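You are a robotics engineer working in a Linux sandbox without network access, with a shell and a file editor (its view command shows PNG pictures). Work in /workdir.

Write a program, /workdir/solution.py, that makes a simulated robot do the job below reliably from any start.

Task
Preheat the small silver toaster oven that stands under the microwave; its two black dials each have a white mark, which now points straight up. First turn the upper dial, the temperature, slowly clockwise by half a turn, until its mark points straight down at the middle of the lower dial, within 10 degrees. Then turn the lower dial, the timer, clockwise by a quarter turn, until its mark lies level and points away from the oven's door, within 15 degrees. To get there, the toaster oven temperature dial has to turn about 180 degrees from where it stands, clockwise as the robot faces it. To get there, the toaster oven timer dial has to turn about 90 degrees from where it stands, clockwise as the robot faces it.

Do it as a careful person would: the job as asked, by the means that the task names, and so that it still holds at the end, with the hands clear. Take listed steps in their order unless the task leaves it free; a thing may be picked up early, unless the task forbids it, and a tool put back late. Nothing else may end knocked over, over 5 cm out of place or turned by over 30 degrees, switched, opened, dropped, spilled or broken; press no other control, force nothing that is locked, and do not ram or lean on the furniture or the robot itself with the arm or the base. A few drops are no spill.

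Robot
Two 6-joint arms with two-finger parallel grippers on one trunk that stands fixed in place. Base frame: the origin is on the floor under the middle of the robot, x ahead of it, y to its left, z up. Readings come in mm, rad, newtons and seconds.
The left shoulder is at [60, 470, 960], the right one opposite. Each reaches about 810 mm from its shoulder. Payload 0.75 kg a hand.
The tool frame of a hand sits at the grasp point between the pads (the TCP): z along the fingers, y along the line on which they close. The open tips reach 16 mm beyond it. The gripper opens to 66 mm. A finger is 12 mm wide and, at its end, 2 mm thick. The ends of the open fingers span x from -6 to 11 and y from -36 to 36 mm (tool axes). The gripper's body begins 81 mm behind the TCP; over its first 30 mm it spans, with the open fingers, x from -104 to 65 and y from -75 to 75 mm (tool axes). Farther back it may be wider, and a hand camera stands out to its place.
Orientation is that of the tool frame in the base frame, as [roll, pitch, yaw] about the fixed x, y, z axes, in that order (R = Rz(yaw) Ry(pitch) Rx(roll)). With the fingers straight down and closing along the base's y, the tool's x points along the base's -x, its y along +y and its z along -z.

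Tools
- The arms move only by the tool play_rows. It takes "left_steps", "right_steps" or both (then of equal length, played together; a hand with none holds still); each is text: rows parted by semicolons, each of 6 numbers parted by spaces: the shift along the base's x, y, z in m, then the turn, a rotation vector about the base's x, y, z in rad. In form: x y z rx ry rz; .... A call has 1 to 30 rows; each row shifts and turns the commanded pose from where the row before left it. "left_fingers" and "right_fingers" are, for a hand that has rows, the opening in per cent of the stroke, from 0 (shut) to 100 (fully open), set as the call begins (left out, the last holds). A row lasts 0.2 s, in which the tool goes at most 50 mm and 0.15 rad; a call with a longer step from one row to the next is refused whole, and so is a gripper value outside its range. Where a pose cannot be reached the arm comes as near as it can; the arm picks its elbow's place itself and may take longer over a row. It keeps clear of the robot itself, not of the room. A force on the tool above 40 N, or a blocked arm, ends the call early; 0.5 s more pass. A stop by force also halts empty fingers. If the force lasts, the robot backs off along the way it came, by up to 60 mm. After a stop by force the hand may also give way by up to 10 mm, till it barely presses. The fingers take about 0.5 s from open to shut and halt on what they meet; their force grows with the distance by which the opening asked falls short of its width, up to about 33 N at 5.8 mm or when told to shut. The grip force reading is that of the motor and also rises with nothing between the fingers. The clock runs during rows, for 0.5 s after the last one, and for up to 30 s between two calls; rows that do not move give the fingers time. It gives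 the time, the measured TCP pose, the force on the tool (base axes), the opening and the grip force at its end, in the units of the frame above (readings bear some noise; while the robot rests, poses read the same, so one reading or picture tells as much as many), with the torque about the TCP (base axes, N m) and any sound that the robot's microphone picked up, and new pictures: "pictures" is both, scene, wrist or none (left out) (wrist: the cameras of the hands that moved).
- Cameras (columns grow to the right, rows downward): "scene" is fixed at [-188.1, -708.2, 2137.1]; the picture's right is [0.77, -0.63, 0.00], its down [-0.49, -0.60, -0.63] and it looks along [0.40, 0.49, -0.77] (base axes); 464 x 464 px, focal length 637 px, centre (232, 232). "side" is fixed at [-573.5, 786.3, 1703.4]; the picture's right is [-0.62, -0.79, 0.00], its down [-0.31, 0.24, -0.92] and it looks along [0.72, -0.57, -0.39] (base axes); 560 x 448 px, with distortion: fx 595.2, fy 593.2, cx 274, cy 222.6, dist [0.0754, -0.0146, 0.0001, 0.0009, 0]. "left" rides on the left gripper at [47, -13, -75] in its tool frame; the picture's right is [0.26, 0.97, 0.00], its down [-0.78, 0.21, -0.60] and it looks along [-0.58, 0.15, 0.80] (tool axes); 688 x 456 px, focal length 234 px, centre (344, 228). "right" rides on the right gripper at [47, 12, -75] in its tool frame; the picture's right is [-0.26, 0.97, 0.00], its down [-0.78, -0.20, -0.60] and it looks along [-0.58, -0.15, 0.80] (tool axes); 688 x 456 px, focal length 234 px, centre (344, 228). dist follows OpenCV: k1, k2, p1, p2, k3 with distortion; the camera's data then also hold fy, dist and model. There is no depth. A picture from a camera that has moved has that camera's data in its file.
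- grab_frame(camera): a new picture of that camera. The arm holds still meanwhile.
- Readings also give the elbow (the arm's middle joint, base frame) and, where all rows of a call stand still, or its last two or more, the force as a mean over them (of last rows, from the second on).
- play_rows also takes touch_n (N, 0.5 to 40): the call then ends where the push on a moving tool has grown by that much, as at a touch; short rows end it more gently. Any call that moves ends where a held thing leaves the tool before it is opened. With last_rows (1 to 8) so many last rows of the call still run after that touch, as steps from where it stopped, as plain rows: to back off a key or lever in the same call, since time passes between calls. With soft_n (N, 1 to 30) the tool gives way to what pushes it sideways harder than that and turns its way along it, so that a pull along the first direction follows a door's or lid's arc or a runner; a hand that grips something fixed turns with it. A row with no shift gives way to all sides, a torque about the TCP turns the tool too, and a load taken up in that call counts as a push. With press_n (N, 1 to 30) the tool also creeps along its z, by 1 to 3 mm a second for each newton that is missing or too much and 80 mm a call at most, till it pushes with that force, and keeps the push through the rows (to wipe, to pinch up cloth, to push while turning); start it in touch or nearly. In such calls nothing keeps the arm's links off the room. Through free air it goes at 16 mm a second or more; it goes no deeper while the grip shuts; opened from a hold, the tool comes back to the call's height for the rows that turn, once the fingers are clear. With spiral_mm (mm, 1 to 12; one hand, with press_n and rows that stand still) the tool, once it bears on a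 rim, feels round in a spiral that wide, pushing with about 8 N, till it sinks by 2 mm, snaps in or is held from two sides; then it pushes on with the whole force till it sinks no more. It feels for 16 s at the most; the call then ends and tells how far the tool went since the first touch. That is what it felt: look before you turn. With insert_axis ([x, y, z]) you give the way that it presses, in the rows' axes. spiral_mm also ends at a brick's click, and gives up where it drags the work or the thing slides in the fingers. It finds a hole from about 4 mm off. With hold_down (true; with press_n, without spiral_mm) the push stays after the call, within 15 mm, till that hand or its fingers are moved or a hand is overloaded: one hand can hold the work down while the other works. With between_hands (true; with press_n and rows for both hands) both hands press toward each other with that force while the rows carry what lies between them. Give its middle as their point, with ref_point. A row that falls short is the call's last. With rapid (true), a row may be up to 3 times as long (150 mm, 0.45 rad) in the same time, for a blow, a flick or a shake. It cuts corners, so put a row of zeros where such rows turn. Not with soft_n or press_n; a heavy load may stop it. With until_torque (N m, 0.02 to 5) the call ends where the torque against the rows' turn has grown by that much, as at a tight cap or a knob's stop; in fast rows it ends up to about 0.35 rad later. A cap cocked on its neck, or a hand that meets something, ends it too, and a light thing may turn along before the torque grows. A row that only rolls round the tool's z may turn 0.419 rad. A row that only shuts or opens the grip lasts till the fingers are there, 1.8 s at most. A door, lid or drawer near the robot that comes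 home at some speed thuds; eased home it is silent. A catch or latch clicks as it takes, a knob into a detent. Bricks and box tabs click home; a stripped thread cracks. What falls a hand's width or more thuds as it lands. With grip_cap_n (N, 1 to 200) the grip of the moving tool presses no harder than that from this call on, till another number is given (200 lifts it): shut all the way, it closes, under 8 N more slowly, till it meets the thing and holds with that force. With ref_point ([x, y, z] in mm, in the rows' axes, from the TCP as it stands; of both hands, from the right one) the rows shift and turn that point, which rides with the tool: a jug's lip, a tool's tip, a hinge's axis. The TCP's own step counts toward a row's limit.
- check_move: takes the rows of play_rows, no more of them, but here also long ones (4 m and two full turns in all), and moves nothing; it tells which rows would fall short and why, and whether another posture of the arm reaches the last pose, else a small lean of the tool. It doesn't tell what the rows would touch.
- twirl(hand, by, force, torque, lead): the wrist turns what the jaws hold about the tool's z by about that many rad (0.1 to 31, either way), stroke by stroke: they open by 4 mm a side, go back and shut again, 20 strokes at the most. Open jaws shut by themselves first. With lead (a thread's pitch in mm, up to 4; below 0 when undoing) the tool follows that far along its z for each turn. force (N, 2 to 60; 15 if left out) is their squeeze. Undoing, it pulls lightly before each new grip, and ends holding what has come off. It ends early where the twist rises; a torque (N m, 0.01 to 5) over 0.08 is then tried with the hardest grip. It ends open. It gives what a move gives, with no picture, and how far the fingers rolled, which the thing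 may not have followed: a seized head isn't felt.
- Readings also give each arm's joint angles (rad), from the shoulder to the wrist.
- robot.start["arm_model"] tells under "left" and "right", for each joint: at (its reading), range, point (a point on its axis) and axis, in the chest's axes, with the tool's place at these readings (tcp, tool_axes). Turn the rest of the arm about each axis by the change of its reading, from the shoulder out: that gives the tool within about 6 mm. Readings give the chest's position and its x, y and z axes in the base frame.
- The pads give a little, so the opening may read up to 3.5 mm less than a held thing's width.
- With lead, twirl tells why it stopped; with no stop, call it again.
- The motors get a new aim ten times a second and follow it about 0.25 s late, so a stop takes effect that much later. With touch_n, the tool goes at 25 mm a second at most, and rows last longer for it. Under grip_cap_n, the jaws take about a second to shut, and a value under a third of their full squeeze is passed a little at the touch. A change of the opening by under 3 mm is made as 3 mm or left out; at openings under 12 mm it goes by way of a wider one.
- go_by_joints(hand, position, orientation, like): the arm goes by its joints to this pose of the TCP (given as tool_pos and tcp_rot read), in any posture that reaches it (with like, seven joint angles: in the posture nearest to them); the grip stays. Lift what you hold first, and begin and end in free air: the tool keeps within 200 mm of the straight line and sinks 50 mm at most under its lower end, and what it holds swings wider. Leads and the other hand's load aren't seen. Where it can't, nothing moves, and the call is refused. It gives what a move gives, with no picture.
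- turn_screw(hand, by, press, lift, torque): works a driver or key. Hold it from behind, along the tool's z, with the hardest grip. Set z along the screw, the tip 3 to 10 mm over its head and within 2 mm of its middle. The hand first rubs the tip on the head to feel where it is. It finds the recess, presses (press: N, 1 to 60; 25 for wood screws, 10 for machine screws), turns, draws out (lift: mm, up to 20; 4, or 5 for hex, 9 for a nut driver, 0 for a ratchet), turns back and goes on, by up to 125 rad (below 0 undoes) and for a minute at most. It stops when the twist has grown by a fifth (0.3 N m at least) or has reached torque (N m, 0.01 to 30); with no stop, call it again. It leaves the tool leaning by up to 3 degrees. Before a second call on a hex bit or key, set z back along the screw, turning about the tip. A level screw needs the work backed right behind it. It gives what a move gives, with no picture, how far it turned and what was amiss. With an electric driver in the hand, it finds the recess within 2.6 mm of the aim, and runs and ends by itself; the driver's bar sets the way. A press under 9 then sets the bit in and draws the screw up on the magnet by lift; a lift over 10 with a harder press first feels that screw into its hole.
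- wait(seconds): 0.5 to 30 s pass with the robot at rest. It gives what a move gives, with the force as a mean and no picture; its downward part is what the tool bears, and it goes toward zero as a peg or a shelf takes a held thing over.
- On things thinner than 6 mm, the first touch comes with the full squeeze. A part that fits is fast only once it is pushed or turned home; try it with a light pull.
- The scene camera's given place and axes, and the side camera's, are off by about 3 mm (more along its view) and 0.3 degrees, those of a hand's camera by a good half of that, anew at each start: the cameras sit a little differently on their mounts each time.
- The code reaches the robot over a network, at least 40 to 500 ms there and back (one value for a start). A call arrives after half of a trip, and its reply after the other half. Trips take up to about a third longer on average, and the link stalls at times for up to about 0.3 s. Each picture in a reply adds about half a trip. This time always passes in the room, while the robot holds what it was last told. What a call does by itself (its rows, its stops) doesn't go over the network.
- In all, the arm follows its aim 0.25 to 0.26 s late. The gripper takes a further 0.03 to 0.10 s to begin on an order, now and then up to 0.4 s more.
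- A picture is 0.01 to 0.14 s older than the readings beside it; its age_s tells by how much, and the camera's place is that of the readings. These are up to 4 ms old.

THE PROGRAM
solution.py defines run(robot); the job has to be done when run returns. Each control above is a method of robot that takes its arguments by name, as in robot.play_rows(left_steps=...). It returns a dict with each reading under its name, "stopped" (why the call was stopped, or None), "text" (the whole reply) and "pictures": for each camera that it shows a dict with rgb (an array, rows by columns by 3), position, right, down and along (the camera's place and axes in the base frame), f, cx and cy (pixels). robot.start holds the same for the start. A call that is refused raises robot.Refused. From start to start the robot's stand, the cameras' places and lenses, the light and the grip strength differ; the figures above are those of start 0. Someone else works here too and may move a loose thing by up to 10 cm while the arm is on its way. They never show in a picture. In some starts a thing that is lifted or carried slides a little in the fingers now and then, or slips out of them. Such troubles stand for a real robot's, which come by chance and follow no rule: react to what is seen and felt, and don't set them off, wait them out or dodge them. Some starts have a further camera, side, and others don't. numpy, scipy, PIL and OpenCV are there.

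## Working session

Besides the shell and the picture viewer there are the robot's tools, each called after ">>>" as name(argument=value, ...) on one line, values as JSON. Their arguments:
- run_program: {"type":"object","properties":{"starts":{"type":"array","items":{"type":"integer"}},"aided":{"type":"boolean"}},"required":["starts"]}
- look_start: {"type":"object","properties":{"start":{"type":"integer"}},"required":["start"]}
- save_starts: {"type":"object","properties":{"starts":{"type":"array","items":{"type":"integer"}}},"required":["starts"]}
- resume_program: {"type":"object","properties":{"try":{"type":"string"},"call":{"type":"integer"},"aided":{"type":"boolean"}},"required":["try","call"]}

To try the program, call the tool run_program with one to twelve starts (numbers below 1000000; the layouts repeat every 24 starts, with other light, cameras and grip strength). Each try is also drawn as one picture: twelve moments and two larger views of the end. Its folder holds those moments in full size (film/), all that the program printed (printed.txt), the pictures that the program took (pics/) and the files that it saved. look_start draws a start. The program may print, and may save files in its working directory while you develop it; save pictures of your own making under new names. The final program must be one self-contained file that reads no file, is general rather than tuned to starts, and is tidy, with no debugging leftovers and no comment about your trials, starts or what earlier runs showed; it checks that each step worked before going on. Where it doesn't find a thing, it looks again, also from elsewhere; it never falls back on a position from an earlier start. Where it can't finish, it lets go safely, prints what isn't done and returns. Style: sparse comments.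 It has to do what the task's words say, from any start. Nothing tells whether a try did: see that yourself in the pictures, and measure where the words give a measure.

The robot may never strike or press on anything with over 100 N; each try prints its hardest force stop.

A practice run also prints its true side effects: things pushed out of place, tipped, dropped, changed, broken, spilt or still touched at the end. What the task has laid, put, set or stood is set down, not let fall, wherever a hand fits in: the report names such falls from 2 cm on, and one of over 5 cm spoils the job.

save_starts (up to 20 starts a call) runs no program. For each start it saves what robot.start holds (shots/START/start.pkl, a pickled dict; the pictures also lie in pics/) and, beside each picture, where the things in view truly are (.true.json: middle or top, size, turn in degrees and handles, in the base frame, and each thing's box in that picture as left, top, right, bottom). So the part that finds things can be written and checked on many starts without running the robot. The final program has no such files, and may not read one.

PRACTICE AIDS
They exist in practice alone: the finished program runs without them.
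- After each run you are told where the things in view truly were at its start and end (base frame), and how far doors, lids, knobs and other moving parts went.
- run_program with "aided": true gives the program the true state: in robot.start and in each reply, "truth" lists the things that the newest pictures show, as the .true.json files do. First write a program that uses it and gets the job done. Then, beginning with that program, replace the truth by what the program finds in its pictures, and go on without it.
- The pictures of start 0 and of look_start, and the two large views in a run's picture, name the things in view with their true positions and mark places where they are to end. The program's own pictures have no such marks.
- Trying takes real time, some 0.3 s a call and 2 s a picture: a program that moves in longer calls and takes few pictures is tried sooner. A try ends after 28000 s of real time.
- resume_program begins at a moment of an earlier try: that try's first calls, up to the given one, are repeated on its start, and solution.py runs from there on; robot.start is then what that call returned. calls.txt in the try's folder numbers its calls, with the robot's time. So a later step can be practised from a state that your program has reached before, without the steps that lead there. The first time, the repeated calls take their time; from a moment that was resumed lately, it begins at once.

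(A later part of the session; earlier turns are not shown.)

View /workdir/pics/m_scene0.png

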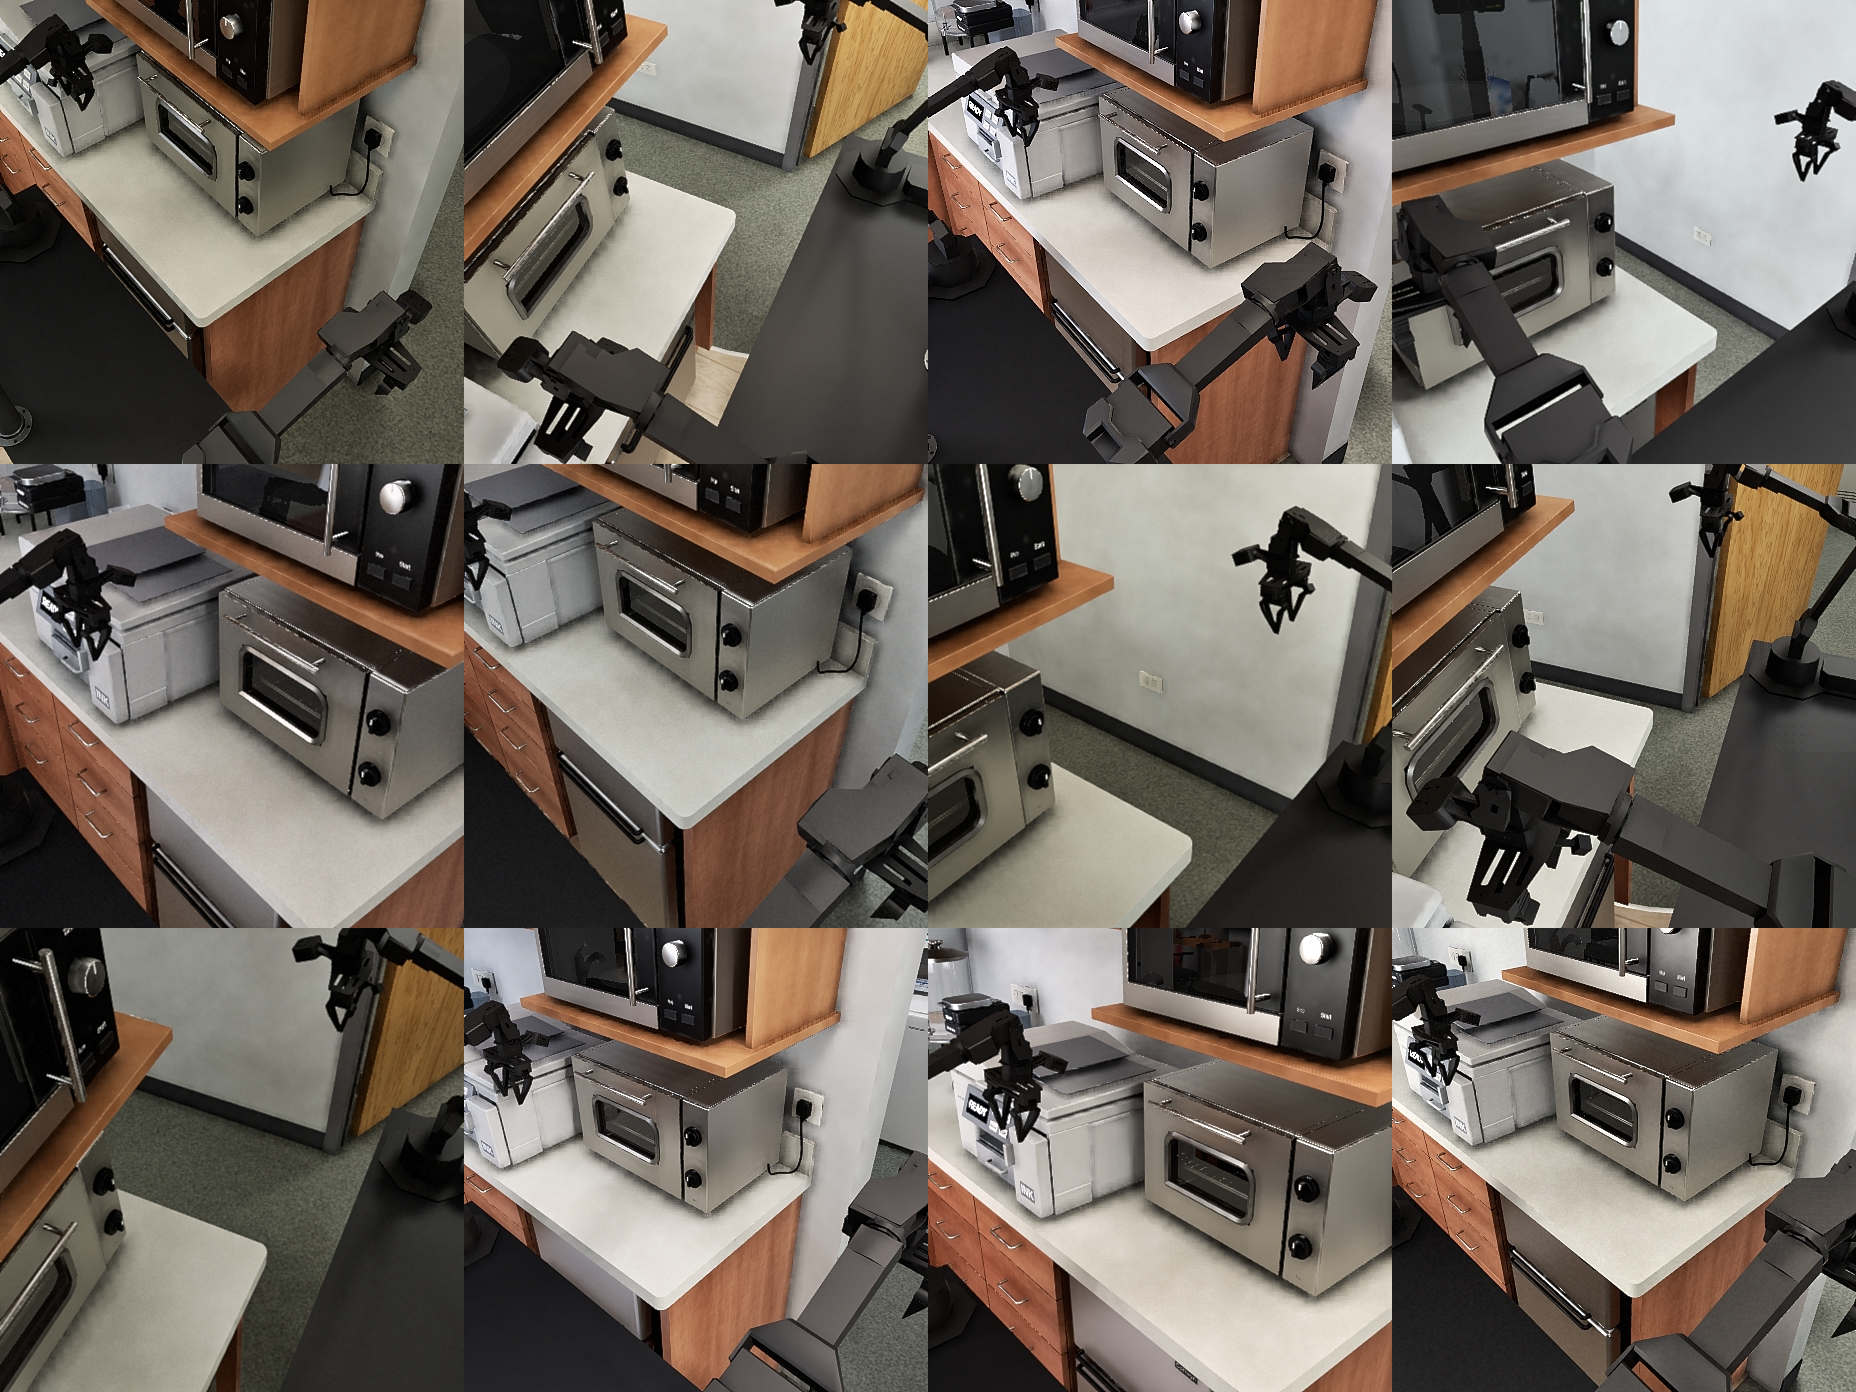

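View /workdir/pics/m_side0.png

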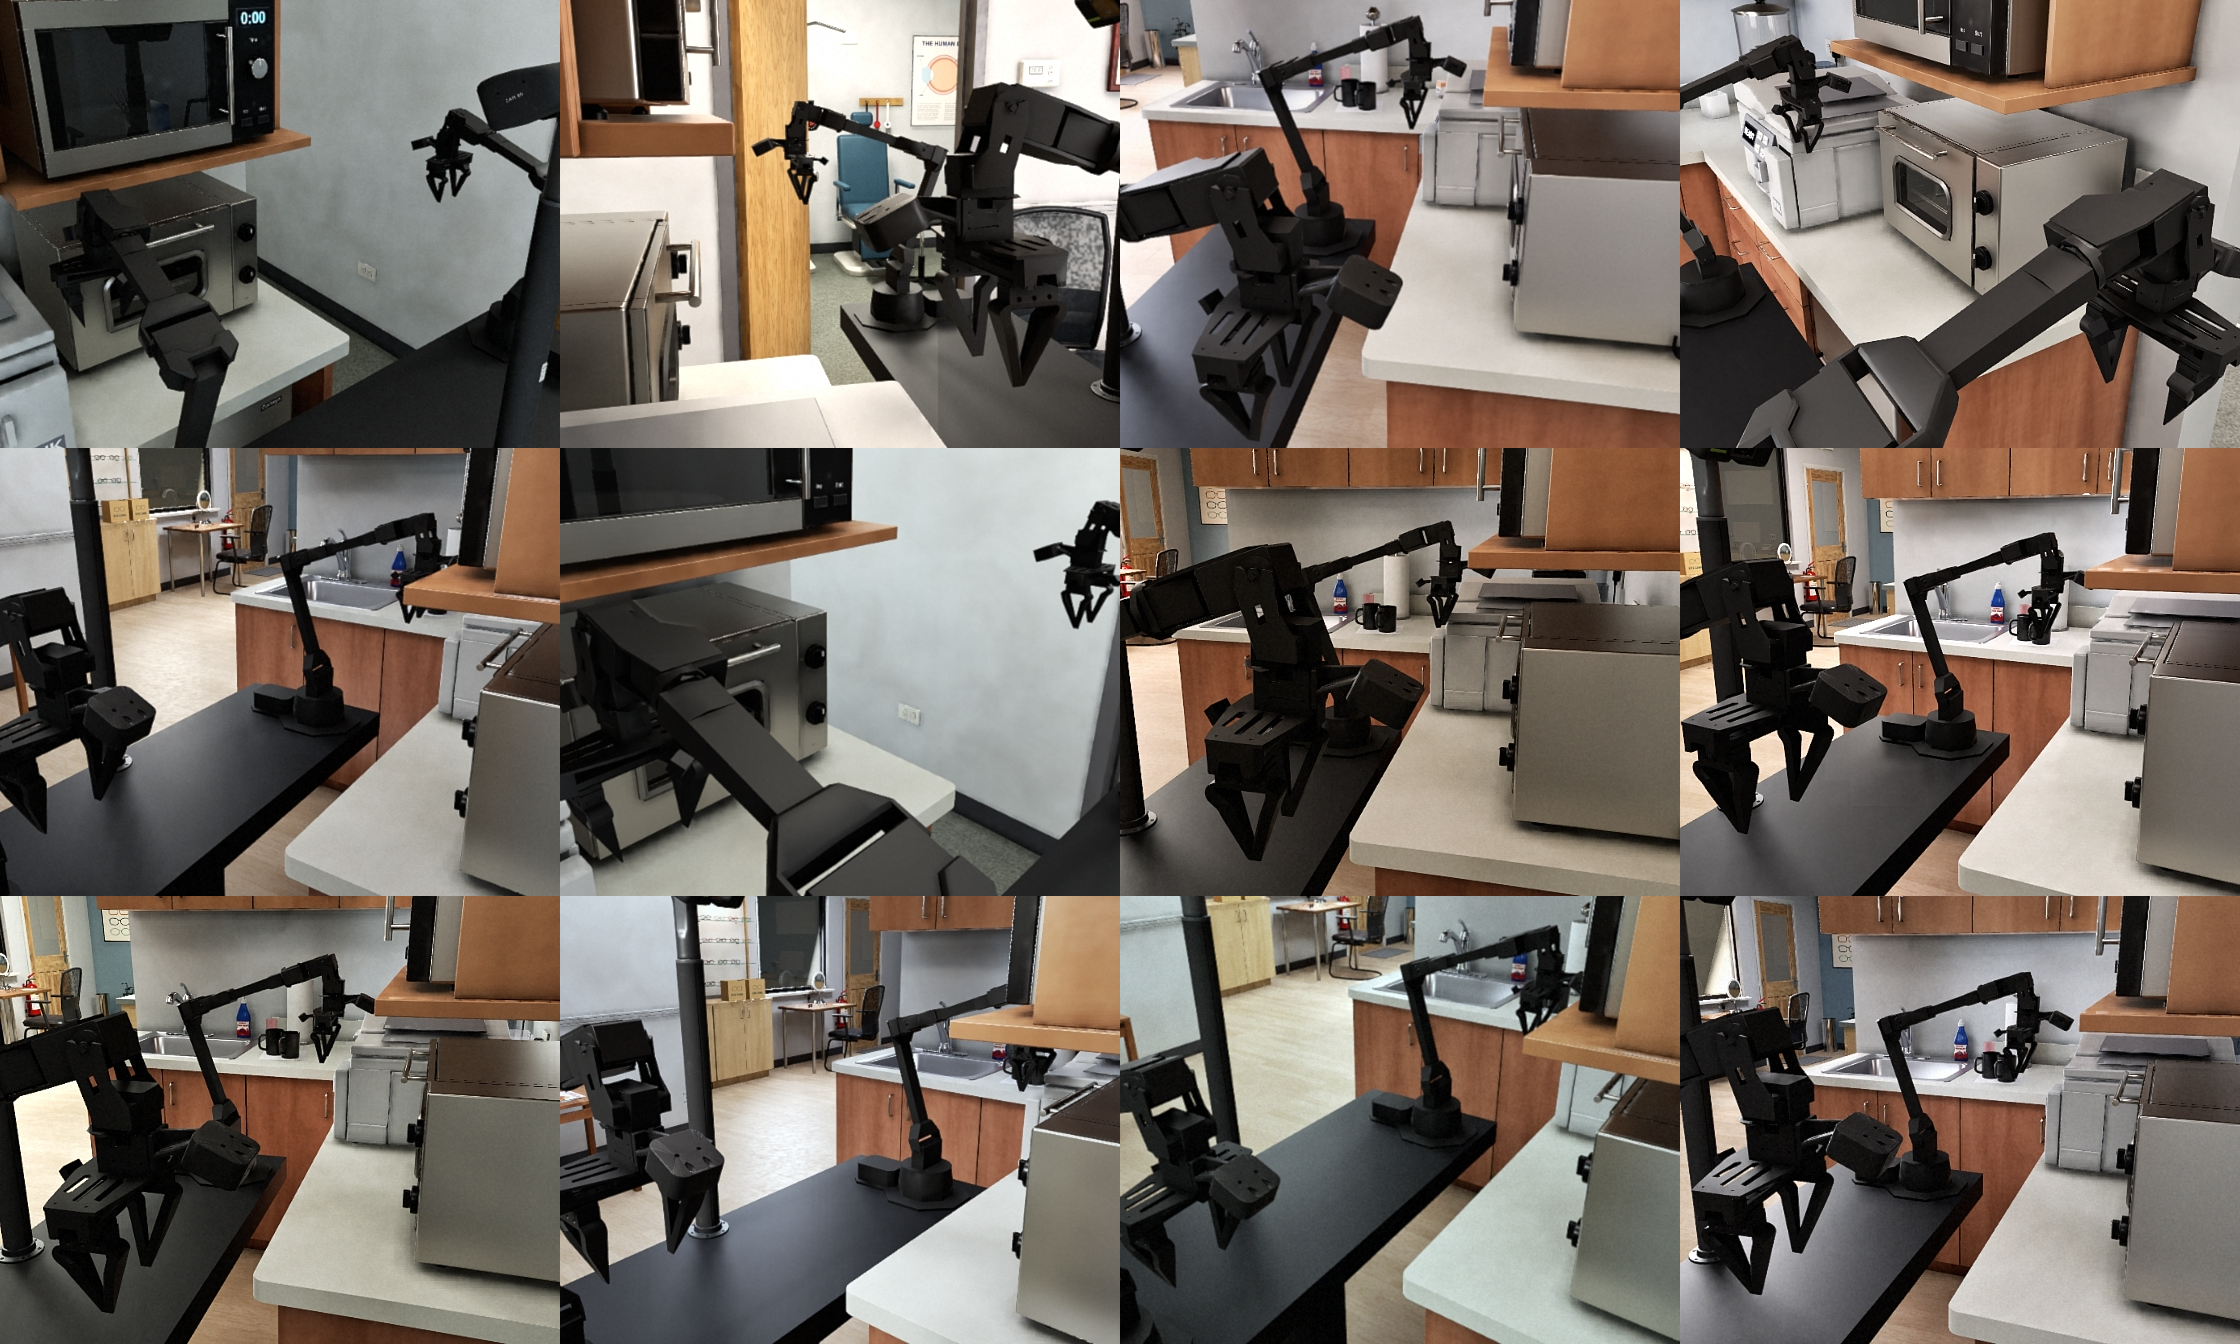

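```bash
cd /workdir; mkdir -p dev; cat > dev/kin.py <<'EOF'
import numpy as np, pickle
from scipy.spatial.transform import Rotation as Rot
from scipy.optimize import least_squares
class Arm:
    def __init__(s, m, chest=(0,0,960.)):
        s.at=np.array(m['at']); s.rng=np.array(m['range']); s.pt=np.array(m['point'])+chest; s.ax=np.array(m['axis'])
        s.tcp=np.array(m['tcp'])+chest; s.R=Rot.from_matrix(np.array(m['tool_axes']).T).as_matrix()
        s.idx=[i for i in range(7) if s.rng[i,1]>s.rng[i,0]]
    def fk(s,q,pts=False):
        R=np.eye(3); t=np.zeros(3); P=[]
        for i in range(7):
            P.append(R@s.pt[i]+t)
            if i not in s.idx: continue
            Ri=Rot.from_rotvec(s.ax[i]/np.linalg.norm(s.ax[i])*(q[i]-s.at[i])).as_matrix()
            t=t+R@(s.pt[i]-Ri@s.pt[i]); R=R@Ri
        if pts: return P
        return R@s.tcp+t, R@s.R
    def ik(s,p,R,q0):
        q=np.array(q0,float)
        def f(x):
            q[s.idx]=x; a,b=s.fk(q)
            return np.r_[a-p,200*Rot.from_matrix(b@R.T).as_rotvec()]
        r=least_squares(f,np.clip(q[s.idx],s.rng[s.idx,0]+1e-4,s.rng[s.idx,1]-1e-4),bounds=(s.rng[s.idx,0],s.rng[s.idx,1]))
        q[s.idx]=r.x
        return q,np.linalg.norm(r.fun)
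R0=np.array([[0,0,-1.],[0,1,0],[1,0,0]]).T
def ori(roll): return R0@Rot.from_rotvec([0,0,np.radians(roll)]).as_matrix()
if __name__=='__main__':
    s=pickle.load(open('shots/0/start.pkl','rb'))
    np.set_printoptions(precision=2,suppress=True)
    for h,sg in(('right',1),('left',-1)):
        A=Arm(s['arm_model'][h])
        for x,y in((473,44),(523,44),(573,-6)):
            for z in(1127,1013):
              for back in (0,100):
                q,e=A.ik(np.array([x-back,y,z]),ori(0),[1,0.5,0,1,-1.4*1,1.1,1.4])
                print(h,x,y,z,back,np.degrees(q).round(),round(e,1),A.fk(q,True)[3].round())
EOF
python3 dev/kin.py
python3 -c "
import pickle,json,numpy as np
from PIL import Image
out=[]
for i in [4,10,6,3,9,22,30,13]:
    s=pickle.load(open(f'shots/{i}/start.pkl','rb'))
    t=json.load(open(f'shots/{i}/pics/000_scene.true.json'))
    b=[th['box'] for th in t['things'] if 'dial' in th['name']]
    cx=(b[0][0]+b[1][2])//2; cy=(b[0][1]+b[1][3])//2
    out.append(np.array(Image.fromarray(s['pictures']['scene']['rgb']).crop((cx-30,cy-55,cx+30,cy+55)).resize((240,440),Image.BICUBIC)))
Image.fromarray(np.hstack(out)).save('pics/zoom.png')
"
```

```text
right 473 44 1127 0 [ 67.  46.   0.  44. -90.  67.  90.] 0.0 [ 158. -233. 1127.]
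right 473 44 1127 100 [ 78.  37.   0.  60. -91.  78.  97.] 0.0 [ 109. -247. 1163.]
right 473 44 1013 0 [ 67.  51.   0.  57. -97.  69. 109.] 0.0 [ 164. -220. 1103.]
right 473 44 1013 100 [ 78.  44.   0.  70. -95.  79. 114.] 0.0 [ 114. -224. 1134.]
right 523 44 1127 0 [ 63.  55.   0.  26. -85.  63.  80.] 0.0 [ 188. -220. 1081.]
right 523 44 1127 100 [ 72.  40.   0.  54. -91.  72.  94.] 0.0 [ 133. -241. 1150.]
right 523 44 1013 0 [ 63.  57.   0.  45. -96.  63. 103.] 0.0 [ 189. -217. 1074.]
right 523 44 1013 100 [ 72.  47.   0.  64. -97.  74. 112.] 0.0 [ 139. -223. 1122.]
right 573 -6 1127 0 [ 56.  47.   0.  42. -89.  56.  89.] 0.0 [ 205. -255. 1121.]
right 573 -6 1127 100 [ 65.  33.   0.  66. -94.  66. 101.] 0.0 [ 150. -275. 1178.]
right 573 -6 1013 0 [  56.   52.    0.   55. -101.   58.  110.] 0.0 [ 212. -244. 1099.]
right 573 -6 1013 100 [  65.   41.    0.   75. -102.   68.  119.] 0.0 [ 161. -250. 1147.]
left 473 44 1127 0 [ 63.  26.   0.  78. -97.  64. 106.] 0.0 [ 143.  304. 1203.]
left 473 44 1127 100 [ 75.  20.   0.  89. -95.  76. 109.] 0.0 [ 100.  319. 1223.]
left 473 44 1013 0 [  63.   35.    0.   87. -105.   68.  125.] 0.0 [ 159.  272. 1171.]
left 473 44 1013 100 [ 75.  30.   0.  97. -99.  78. 127.] 0.0 [ 111.  277. 1192.]
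left 523 44 1127 0 [ 58.  31.   0.  70. -97.  59. 103.] 0.0 [ 169.  294. 1186.]
left 523 44 1127 100 [ 69.  22.   0.  85. -96.  70. 108.] 0.0 [ 121.  312. 1215.]
left 523 44 1013 0 [  58.   39.    0.   79. -106.   62.  122.] 0.0 [ 184.  269. 1154.]
left 523 44 1013 100 [  69.   32.    0.   93. -102.   73.  126.] 0.0 [ 135.  275. 1183.]
left 573 -6 1127 0 [ 57.  51.   0.  34. -87.  57.  84.] 0.0 [ 209.  244. 1102.]
left 573 -6 1127 100 [ 66.  36.   0.  62. -93.  66.  98.] 0.0 [ 152.  265. 1168.]
left 573 -6 1013 0 [ 57.  54.   0.  50. -99.  58. 107.] 0.0 [ 213.  237. 1086.]
left 573 -6 1013 100 [  66.   43.    0.   71. -101.   68.  117.] 0.0 [ 162.  243. 1138.]
```

View /workdir/pics/zoom.png

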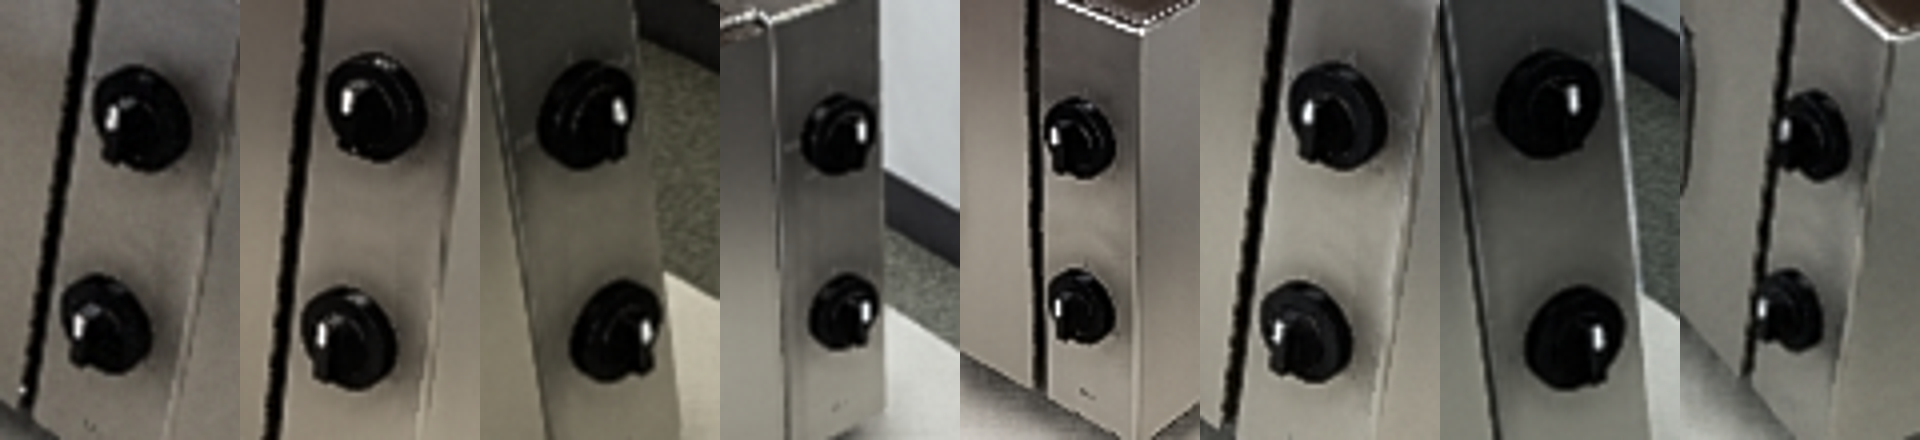

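```bash
cd /workdir; cat > solution.py <<'EOF'
import numpy as np, pickle
from scipy.spatial.transform import Rotation as Rot
R0=np.array([[0,0,-1.],[0,1,0],[1,0,0]]).T
def ori(roll): return R0@Rot.from_rotvec([0,0,np.radians(roll)]).as_matrix()
def run(robot):
    log=[]
    H='right'
    st=robot.start
    tr={t['name']:t for t in st['truth']} if isinstance(st['truth'],list) else None
    print(type(st['truth']))
    up=np.array(tr['toaster oven temperature dial']['pivot']); lo=np.array(tr['toaster oven timer dial']['pivot'])
    cmd=[np.array(st[H+'_tool_pos']),Rot.from_euler('xyz',st[H+'_tcp_rot']).as_matrix()]
    def move(p,R,pic='wrist',tag=''):
        d=(p-cmd[0])/1000; r=Rot.from_matrix(R@cmd[1].T).as_rotvec()
        n=int(max(1,np.ceil(np.linalg.norm(d)/0.025),np.ceil(np.linalg.norm(r)/0.12)))
        row=' '.join('%.6f'%v for v in np.r_[d,r]/n)
        o=robot.play_rows(**{H+'_steps':';'.join([row]*n+['0 0 0 0 0 0']*2)},pictures=pic)
        cmd[0]=p;cmd[1]=R
        e=np.array(o[H+'_tool_pos'])-p
        er=np.degrees(Rot.from_matrix(Rot.from_euler('xyz',o[H+'_tcp_rot']).as_matrix()@R.T).as_rotvec())
        print(tag,'t',o['time'],'cmd',p,'err',e.round(1),er.round(1),'q',np.degrees(o[H+'_joint angles']).round(1),'F',o[H+'_wrist_force'],o[H+'_torque'],o['stopped'])
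        log.append((tag,p,R,dict(o)))
        return o
    o=move(np.array([330,-250,1130.]),ori(0),None or 'none')
    print(o['text'])
    move(np.array([300,up[1]-60,1000.]),ori(0),tag='far')
    for b in (150,100,60,35):
        move(lo-[b,0,0],ori(0),tag='lo%d'%b)
    move(lo-[100,0,0],ori(0),'none')
    for b in (100,60,35):
        move(up-[b,0,0],ori(0),tag='up%d'%b)
    move(up-[60,0,0],ori(-90),tag='up60r90')
    move(up-[60,0,0],ori(-179),tag='up60r180')
    move(up-[35,0,0],ori(-179),'both',tag='up35r180')
    move(up-[120,0,0],ori(-179),tag='up120r180')
    pickle.dump(log,open('log.pkl','wb'))
EOF
```

```text
(no output)
```

>>> run_program(starts=[0], aided=true)

```text
start 0: the program ran to its end; ended at 33 s after 14 calls; force stops 0; side effects: none; picture: runs/003_start0/film.png
truly, at the start (base frame, mm): toaster oven temperature dial middle [473.0, 44.0, 1127.0], turned to 0.0 degrees (shut 0.0, open 270.0); toaster oven timer dial middle [473.0, 44.0, 1013.0], turned to 0.0 degrees (shut 0.0, open 270.0); copier ink door middle [276.0, 611.0, 1009.0], turned to 0.0 degrees (shut 0.0, open 105.0); ink cartridge middle [345.0, 610.0, 1003.0], turned -90.0 degrees; copier scan key middle [280.0, 705.0, 1102.0], slid to -0.0 (shut 0.0, open 2.0); copier stop key middle [269.0, 705.0, 1070.0], slid to -0.0 (shut 0.0, open 2.0); toaster oven door middle [487.0, 279.0, 1069.0], turned to -0.0 degrees (shut 0.0, open 88.0); copier clean key middle [269.0, 750.0, 1070.0], slid to -0.0 (shut 0.0, open 2.0); copier middle [468.0, 790.0, 1019.0], turned -90.0 degrees; copier paper drawer middle [417.0, 790.0, 933.0], slid to 0.0 (shut 0.0, open 280.0); copier lid middle [484.0, 836.0, 1164.0], turned to -0.0 degrees (shut 0.0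, open 43.0); microwave door middle [456.0, 291.0, 1506.0], turned to 0.0 degrees (shut 0.0, open 100.0); microwave turntable middle [626.0, 283.0, 1398.0], turned to 0.0 degrees (shut 0.0, open 90.0)
truly, at the end (base frame, mm): toaster oven temperature dial middle [473.0, 44.0, 1127.0], turned to 0.0 degrees (shut 0.0, open 270.0); toaster oven timer dial middle [473.0, 44.0, 1013.0], turned to 0.0 degrees (shut 0.0, open 270.0); copier ink door middle [276.0, 611.0, 1009.0], turned to 0.0 degrees (shut 0.0, open 105.0); ink cartridge middle [345.0, 610.0, 1003.0], turned -90.0 degrees; copier scan key middle [280.0, 705.0, 1102.0], slid to -0.0 (shut 0.0, open 2.0); copier stop key middle [269.0, 705.0, 1070.0], slid to -0.0 (shut 0.0, open 2.0); toaster oven door middle [487.0, 279.0, 1069.0], turned to -0.0 degrees (shut 0.0, open 88.0); copier clean key middle [269.0, 750.0, 1070.0], slid to -0.0 (shut 0.0, open 2.0); microwave stop button middle [440.0, 64.0, 1401.0], slid to -0.0 (shut 0.0, open 2.0); microwave start button middle [440.0, 20.0, 1401.0], slid to -0.0 (shut 0.0, open 2.0); copier middle [468.0, 790.0, 1019.0], turned -90.0 degrees; copier paper drawer middle [417.0, 790.0, 933.0], slid to 0.0 (shut 0.0, open 280.0); copier lid middle [484.0, 836.0, 1164.0], turned to -0.0 degrees (shut 0.0, open 43.0); microwave time dial middle [431.0, 42.0, 1512.0], turned to 0.0 degrees (shut 0.0, open 330.0); microwave door middle [456.0, 291.0, 1506.0], turned to 0.0 degrees (shut 0.0, open 100.0); toaster oven cord middle [779.0, -37.0, 962.0]
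truly, parts that move: toaster oven temperature dial turns from 0 (shut) to 270 (open) degrees: 0 at the start, 0 to 0 on the way, 0 at the end; toaster oven timer dial turns from 0 (shut) to 270 (open) degrees: 0 at the start, 0 to 0 on the way, 0 at the end; copier ink door turns from 0 (shut) to 105 (open) degrees: 0 at the start, 0 to 0 on the way, 0 at the end; copier scan key slides from 0 (shut) to 2 (open) mm: -0 at the start, -0 to -0 on the way, -0 at the end; copier stop key slides from 0 (shut) to 2 (open) mm: -0 at the start, -0 to -0 on the way, -0 at the end; toaster oven door turns from 0 (shut) to 88 (open) degrees: -0 at the start, -0 to -0 on the way, -0 at the end; copier clean key slides from 0 (shut) to 2 (open) mm: -0 at the start, -0 to -0 on the way, -0 at the end; copier paper drawer slides from 0 (shut) to 280 (open) mm: 0 at the start, 0 to 0 on the way, 0 at the end
.28, 0.31]
right_opening: 65.9
right_finger_force: 0.1
right_joint angles: [1.265, -0.326, 0.0, 2.349, -1.705, 1.3, 2.04]
right_elbow: [47.9, -508.1, 1263.1]
right joints allow a turn about the tool's z of: [0.873, -5.061]
chest position: [0.1, 0.1, 960.0]
chest axes: [[1.0, 0.0, 0.0], [0.0, 1.0, 0.0], [0.0, 0.0, 1.0]]
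far t 7.2 cmd [ 300.  -16. 1000.] err [ 1.6 -1.8 -0.9] [-0.8 -0.2 -0.1] q [ 84.7  33.2   0.   93.5 -93.2  85.9 126.1] F [0.2, -15.0, 4.8] [0.04, 0.14, 0.39] None
lo150 t 9.1 cmd [ 333.   44. 1013.] err [-1.9 -1.3 -4.2] [-0.9 -0.1 -0.2] q [ 82.1  43.    0.   72.6 -93.4  83.2 114.9] F [-3.9, -17.4, 2.2] [0.05, -0.12, -0.37] None
lo100 t 10.8 cmd [ 383.   44. 1013.] err [-2.4 -1.3 -4.6] [-0.9  0.1 -0.3] q [ 76.8  44.9   0.   69.1 -95.2  78.2 113.5] F [-6.4, -18.6, 2.3] [0.05, 0.01, -0.4] None
lo60 t 12.5 cmd [ 423.   44. 1013.] err [-2.3  0.2 -6.1] [-0.8  0.1 -0.2] q [ 72.6  47.4   0.   64.5 -96.4  74.1 111.9] F [-8.2, -20.4, 3.1] [0.08, 0.02, -0.43] None
lo35 t 14.0 cmd [ 448.   44. 1013.] err [-1.4 -1.6 -6. ] [-0.8  0.2 -0.3] q [ 70.   48.9   0.   61.5 -96.9  71.5 110.7] F [-9.4, -20.7, 2.1] [0.07, 0.0, -0.41] None
 t 15.9 cmd [ 383.   44. 1013.] err [  0.9   0.5 -27.3] [-3.1  0.4 -0. ] q [ 76.4  47.2   0.   69.1 -95.7  77.7 113.8] F [6.4, 21.4, -7.1] [-0.01, 0.21, 0.29] None
up100 t 18.1 cmd [ 383.   44. 1127.] err [  2.4   6.6 -31.4] [-3.3  0.3 -0.3] q [ 76.4  40.7   0.   59.1 -91.9  76.9  96.7] F [0.0, 0.6, -7.9] [0.01, -0.17, -0.34] None
up60 t 19.7 cmd [ 423.   44. 1127.] err [-1.4  1.  -6.3] [-0.9 -0.2  0. ] q [ 72.5  40.8   0.   54.5 -91.8  72.7  94.7] F [-8.3, -22.1, -2.9] [0.03, -0.17, -0.4] None
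up35 t 21.2 cmd [ 448.   44. 1127.] err [ 0.1  1.3 -6.6] [-0.8 -0.1 -0.1] q [ 69.9  43.4   0.   49.9 -91.3  70.   92.6] F [-10.7, -22.9, -4.1] [0.01, -0.19, -0.4] None
up60r90 t 25.3 cmd [ 423.   44. 1127.] err [  2.4   7.2 -29. ] [-2.7  1.3  0.6] q [ 72.3  42.7   0.   54.6 -91.1  71.6   4.5] F [6.7, 15.7, -2.4] [0.0, -0.06, 0.4] None
up60r180 t 29.2 cmd [ 423.   44. 1127.] err [  1.7   5.1 -25.8] [-2.3  2.  -0.1] q [ 72.4  42.6   0.   53.6 -89.9  72.4 -85.5] F [1.0, 0.4, -4.7] [0.09, 0.18, 0.35] None
up35r180 t 30.7 cmd [ 448.   44. 1127.] err [-2.9  1.4 -6.5] [-0.7  1.3 -0.1] q [ 70.2  43.2   0.   49.4 -89.6  70.4 -87.5] F [-10.2, -23.7, -4.3] [-0.01, -0.11, -0.36] None
up120r180 t 32.9 cmd [ 363.   44. 1127.] err [  2.8   7.6 -27.2] [-2.9  1.8 -0.1] q [ 78.5  39.5   0.   59.7 -90.1  78.5 -82.9] F [6.5, 25.6, -0.6] [0.02, 0.19, 0.37] None
```

```bash
cd /workdir; ls runs runs/003_start0 runs/003_start0/pics; cat runs/003_start0/printed.txt | head -30; cat runs/003_start0/calls.txt | cut -c1-200
```

```text
runs:
003_start0

runs/003_start0:
calls.txt
film
film.png
log.pkl
pics
printed.txt
solution.py

runs/003_start0/pics:
000_left.json
000_left.png
000_right.json
000_right.png
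000_scene.json
000_scene.png
000_side.json
000_side.png
002_right.json
002_right.png
004_right.json
004_right.png
005_right.json
005_right.png
006_right.json
006_right.png
008_right.json
008_right.png
010_right.json
010_right.png
012_right.json
012_right.png
013_right.json
013_right.png
014_right.json
014_right.png
016_right.json
016_right.png
017_right.json
017_right.png
017_scene.json
017_scene.png
018_right.json
018_right.png
<class 'list'>
 t 3.9 cmd [ 330. -250. 1130.] err [-0.9 -1.5  2.2] [ 0.   0.  -0.3] q [ 72.5 -18.7   0.  134.6 -97.7  74.5 116.9] F [2.7, -0.6, 5.3] [0.01, 0.28, 0.31] None
time: 3.9
left_tool_pos: [299.9, 469.7, 1158.4]
left_tcp_rot: [3.14, -0.007, -3.142]
left_wrist_force: [-2.1, -0.2, -0.9]
left_mean force: [-1.27, 0.35, -1.06]
left_torque: [-0.05, 0.03, -0.04]
left_opening: 65.9
left_finger_force: 0.1
left_joint angles: [0.002, -0.337, 0.0, 1.585, -0.002, 1.901, 0.002]
left_elbow: [16.8, 470.0, 1262.9]
right_tool_pos: [329.1, -251.5, 1132.2]
right_tcp_rot: [-0.325, 1.571, -0.33]
right_wrist_force: [2.7, -0.6, 5.3]
right_mean force: [2.08, -0.55, 5.65]
right_torque: [0.01, 0.28, 0.31]
right_opening: 65.9
right_finger_force: 0.1
right_joint angles: [1.265, -0.326, 0.0, 2.349, -1.705, 1.3, 2.04]
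right_elbow: [47.9, -508.1, 1263.1]
right joints allow a turn about the tool's z of: [0.873, -5.061]
chest position: [0.1, 0.1, 960.0]
chest axes: [[1.0, 0.0, 0.0], [0.0, 1.0, 0.0], [0.0, 0.0, 1.0]]
far t 7.2 cmd [ 300.  -16. 1000.] err [ 1.6 -1.8 -0.9] [-0.8 -0.2 -0.1] q [ 84.7  33.2   0.   93.5 -93.2  85.9 126.1] F [0.2, -15.0, 4.8] [0.04, 0.14, 0.39] None
lo150 t 9.1 cmd [ 333.   44. 1013.] err [-1.9 -1.3 -4.2] [-0.9 -0.1 -0.2] q [ 82.1  43.    0.   72.6 -93.4  83.2 114.9] F [-3.9, -17.4, 2.2] [0.05, -0.12, -0.37] None
lo100 t 10.8 cmd [ 383.   44. 1013.] err [-2.4 -1.3 -4.6] [-0.9  0.1 -0.3] q [ 76.8  44.9   0.   69.1 -95.2  78.2 113.5] F [-6.4, -18.6, 2.3] [0.05, 0.01, -0.4] None
lo60 t 12.5 cmd [ 423.   44. 1013.] err [-2.3  0.2 -6.1] [-0.8  0.1 -0.2] q [ 72.6  47.4   0.   64.5 -96.4  74.1 111.9] F [-8.2, -20.4, 3.1] [0.08, 0.02, -0.43] None
lo35 t 14.0 cmd [ 448.   44. 1013.] err [-1.4 -1.6 -6. ] [-0.8  0.2 -0.3] q [ 70.   48.9   0.   61.5 -96.9  71.5 110.7] F [-9.4, -20.7, 2.1] [0.07, 0.0, -0.41] None
 t 15.9 cmd [ 383.   44. 1013.] err [  0.9   0.5 -27.3] [-3.1  0.4 -0. ] q [ 76.4  47.2   0.   69.1 -95.7  77.7 113.8] F [6.4, 21.4, -7.1] [-0.01, 0.21, 0.29] None
1 3.9 s play_rows
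2 7.2 s play_rows
3 9.1 s play_rows
4 10.8 s play_rows
5 12.5 s play_rows
6 14.0 s play_rows
7 15.9 s play_rows
8 18.1 s play_rows
9 19.7 s play_rows
10 21.2 s play_rows
11 25.3 s play_rows
12 29.2 s play_rows
13 30.7 s play_rows
14 32.9 s play_rows
```

View /workdir/runs/003_start0/film.png

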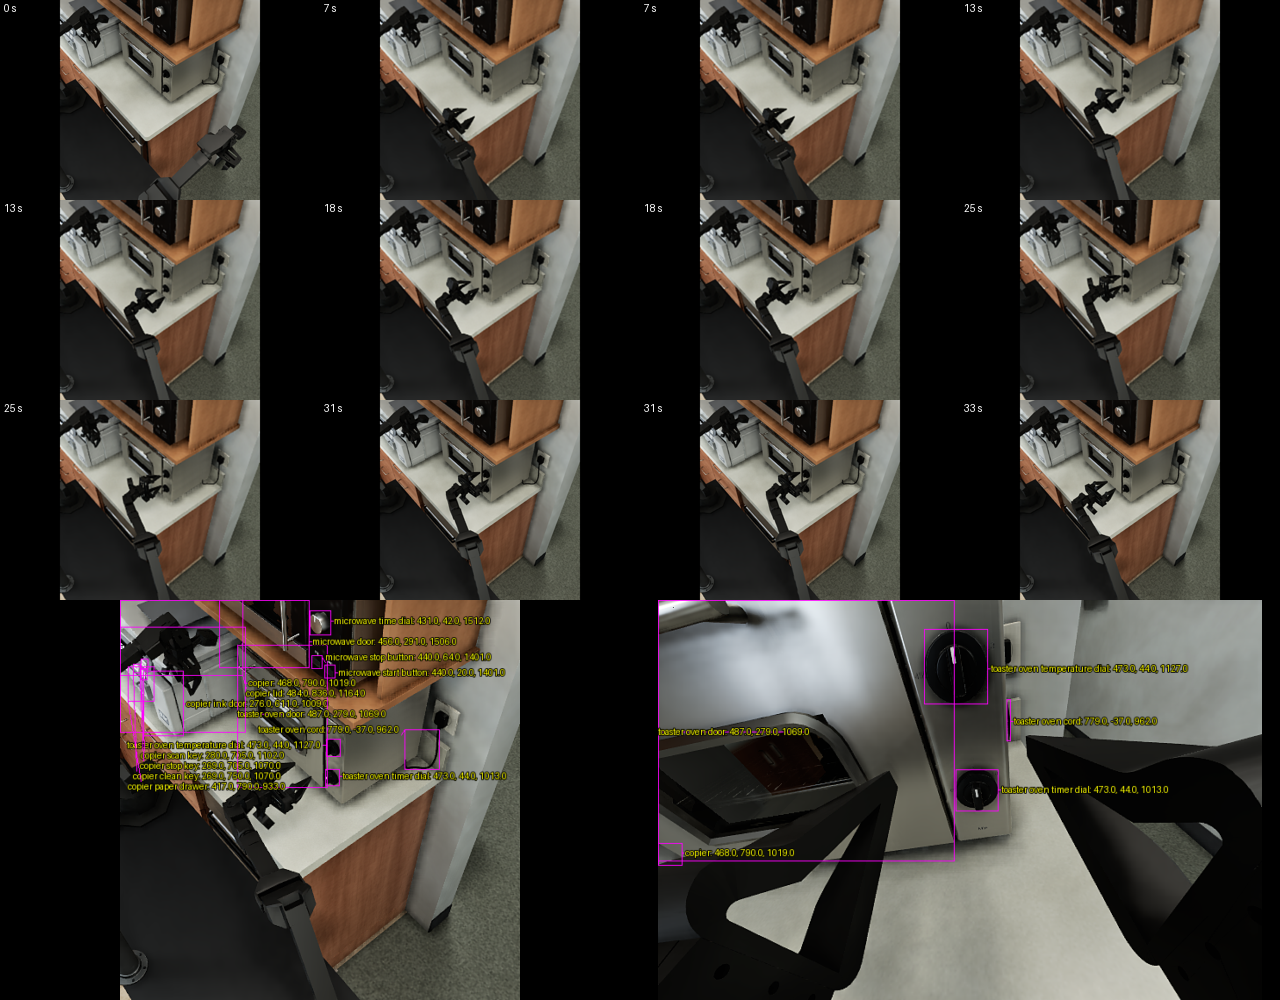

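```bash
cd /workdir; cat > dev/mont.py <<'EOF'
import sys,pickle,numpy as np
from PIL import Image,ImageDraw
def mont(ims,cols,path,labels=None):
    H=max(i.shape[0] for i in ims);W=max(i.shape[1] for i in ims)
    rows=(len(ims)+cols-1)//cols
    M=np.zeros((H*rows,W*cols,3),np.uint8)
    for k,im in enumerate(ims): M[k//cols*H:k//cols*H+im.shape[0],k%cols*W:k%cols*W+im.shape[1]]=im
    I=Image.fromarray(M); d=ImageDraw.Draw(I)
    if labels:
        for k,l in enumerate(labels): d.text((k%cols*W+3,k//cols*H+3),str(l),fill=(255,255,0))
    I.save(path)
EOF
python3 -c "
import sys; sys.path.insert(0,'dev')
from mont import *
L=[l for l in pickle.load(open('runs/003_start0/log.pkl','rb')) if l[3]['pictures']]
mont([l[3]['pictures']['right']['rgb'] for l in L],3,'pics/a.png',[l[0] for l in L])
print(L[0][3].keys())
print(L[0][3]['truth'])
"
```

```text
dict_keys(['stopped', 'text', 'time', 'left_tool_pos', 'left_tcp_rot', 'left_wrist_force', 'left_mean force', 'left_torque', 'left_opening', 'left_finger_force', 'left_joint angles', 'left_elbow', 'right_tool_pos', 'right_tcp_rot', 'right_wrist_force', 'right_mean force', 'right_torque', 'right_opening', 'right_finger_force', 'right_joint angles', 'right_elbow', "right joints allow a turn about the tool's z of", 'chest position', 'chest axes', 'truth', 'pictures'])
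[{'name': 'toaster oven temperature dial', 'centre': [473.0, 44.0, 1127.0], 'handles': [[474.0, 44.0, 1127.0]], 'moves': 'turns', 'axis': [1.0, 0.0, 0.0], 'pivot': [483.0, 44.0, 1127.0], 'now': 0.0, 'shut_open': [0.0, 270.0]}, {'name': 'toaster oven timer dial', 'centre': [473.0, 44.0, 1013.0], 'handles': [[474.0, 44.0, 1013.0]], 'moves': 'turns', 'axis': [1.0, 0.0, 0.0], 'pivot': [483.0, 44.0, 1013.0], 'now': 0.0, 'shut_open': [0.0, 270.0]}, {'name': 'copier ink door', 'centre': [276.0, 611.0, 1009.0], 'handles': [[249.0, 654.0, 1040.0]], 'moves': 'turns', 'axis': [0.0, 0.0, 1.0], 'pivot': [259.0, 556.0, 955.0], 'now': 0.0, 'shut_open': [0.0, 105.0]}, {'name': 'ink cartridge', 'centre': [345.0, 610.0, 1003.0], 'size': [28.0, 80.0, 75.0], 'yaw': -90.0, 'tilt': 0, 'foot_top_z': [965.0, 1040.0]}, {'name': 'copier scan key', 'centre': [280.0, 705.0, 1102.0], 'handles': [[278.0, 705.0, 1103.0]], 'moves': 'slides', 'axis': [0.94, 0.0, -0.34], 'now': -0.0, 'shut_open': [0.0, 2.0]}, {'name': 'copier stop key', 'centre': [269.0, 705.0, 1070.0], 'handles': [[266.0, 705.0, 1071.0]], 'moves': 'slides', 'axis': [0.94, 0.0, -0.34], 'now': -0.0, 'shut_open': [0.0, 2.0]}, {'name': 'toaster oven door', 'centre': [487.0, 279.0, 1069.0], 'handles': [[443.0, 283.0, 1183.0]], 'moves': 'turns', 'axis': [0.0, -1.0, 0.0], 'pivot': [487.0, 240.0, 927.0], 'now': -0.0, 'shut_open': [0.0, 88.0]}, {'name': 'copier clean key', 'centre': [269.0, 750.0, 1070.0], 'handles': [[266.0, 750.0, 1071.0]], 'moves': 'slides', 'axis': [0.94, 0.0, -0.34], 'now': -0.0, 'shut_open': [0.0, 2.0]}, {'name': 'copier', 'centre': [468.0, 790.0, 1019.0], 'size': [470.0, 413.0, 228.0], 'yaw': -90.0, 'tilt': 0, 'foot_top_z': [905.0, 1133.0]}, {'name': 'copier paper drawer', 'centre': [417.0, 790.0, 933.0], 'handles': [[272.0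, 790.0, 950.0]], 'moves': 'slides', 'axis': [-1.0, 0.0, 0.0], 'now': 0.0, 'shut_open': [0.0, 280.0]}, {'name': 'copier lid', 'centre': [484.0, 836.0, 1164.0], 'handles': [[285.0, 790.0, 1149.0]], 'moves': 'turns', 'axis': [0.0, 1.0, 0.0], 'pivot': [670.0, 790.0, 1138.0], 'now': -0.0, 'shut_open': [0.0, 43.0]}, {'name': 'freezer door', 'centre': [307.0, 280.0, 710.0], 'handles': [[263.0, 290.0, 603.0]], 'moves': 'turns', 'axis': [0.0, 0.0, 1.0], 'pivot': [295.0, 64.0, 0.0], 'now': 0.0, 'shut_open': [0.0, 105.0]}, {'name': 'microwave door', 'centre': [456.0, 291.0, 1506.0], 'handles': [[404.0, 126.0, 1506.0]], 'moves': 'turns', 'axis': [0.0, 0.0, -1.0], 'pivot': [442.0, 483.0, 1500.0], 'now': 0.0, 'shut_open': [0.0, 100.0]}, {'name': 'microwave start button', 'centre': [440.0, 20.0, 1401.0], 'handles': [[438.0, 20.0, 1401.0]], 'moves': 'slides', 'axis': [1.0, 0.0, 0.0], 'now': -0.0, 'shut_open': [0.0, 2.0]}, {'name': 'microwave stop button', 'centre': [440.0, 64.0, 1401.0], 'handles': [[438.0, 64.0, 1401.0]], 'moves': 'slides', 'axis': [1.0, 0.0, 0.0], 'now': -0.0, 'shut_open': [0.0, 2.0]}, {'name': 'microwave turntable', 'centre': [626.0, 283.0, 1398.0], 'moves': 'turns', 'axis': [0.0, 0.0, 1.0], 'pivot': [626.0, 283.0, 1390.0], 'now': 0.0, 'shut_open': [0.0, 90.0]}]
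```

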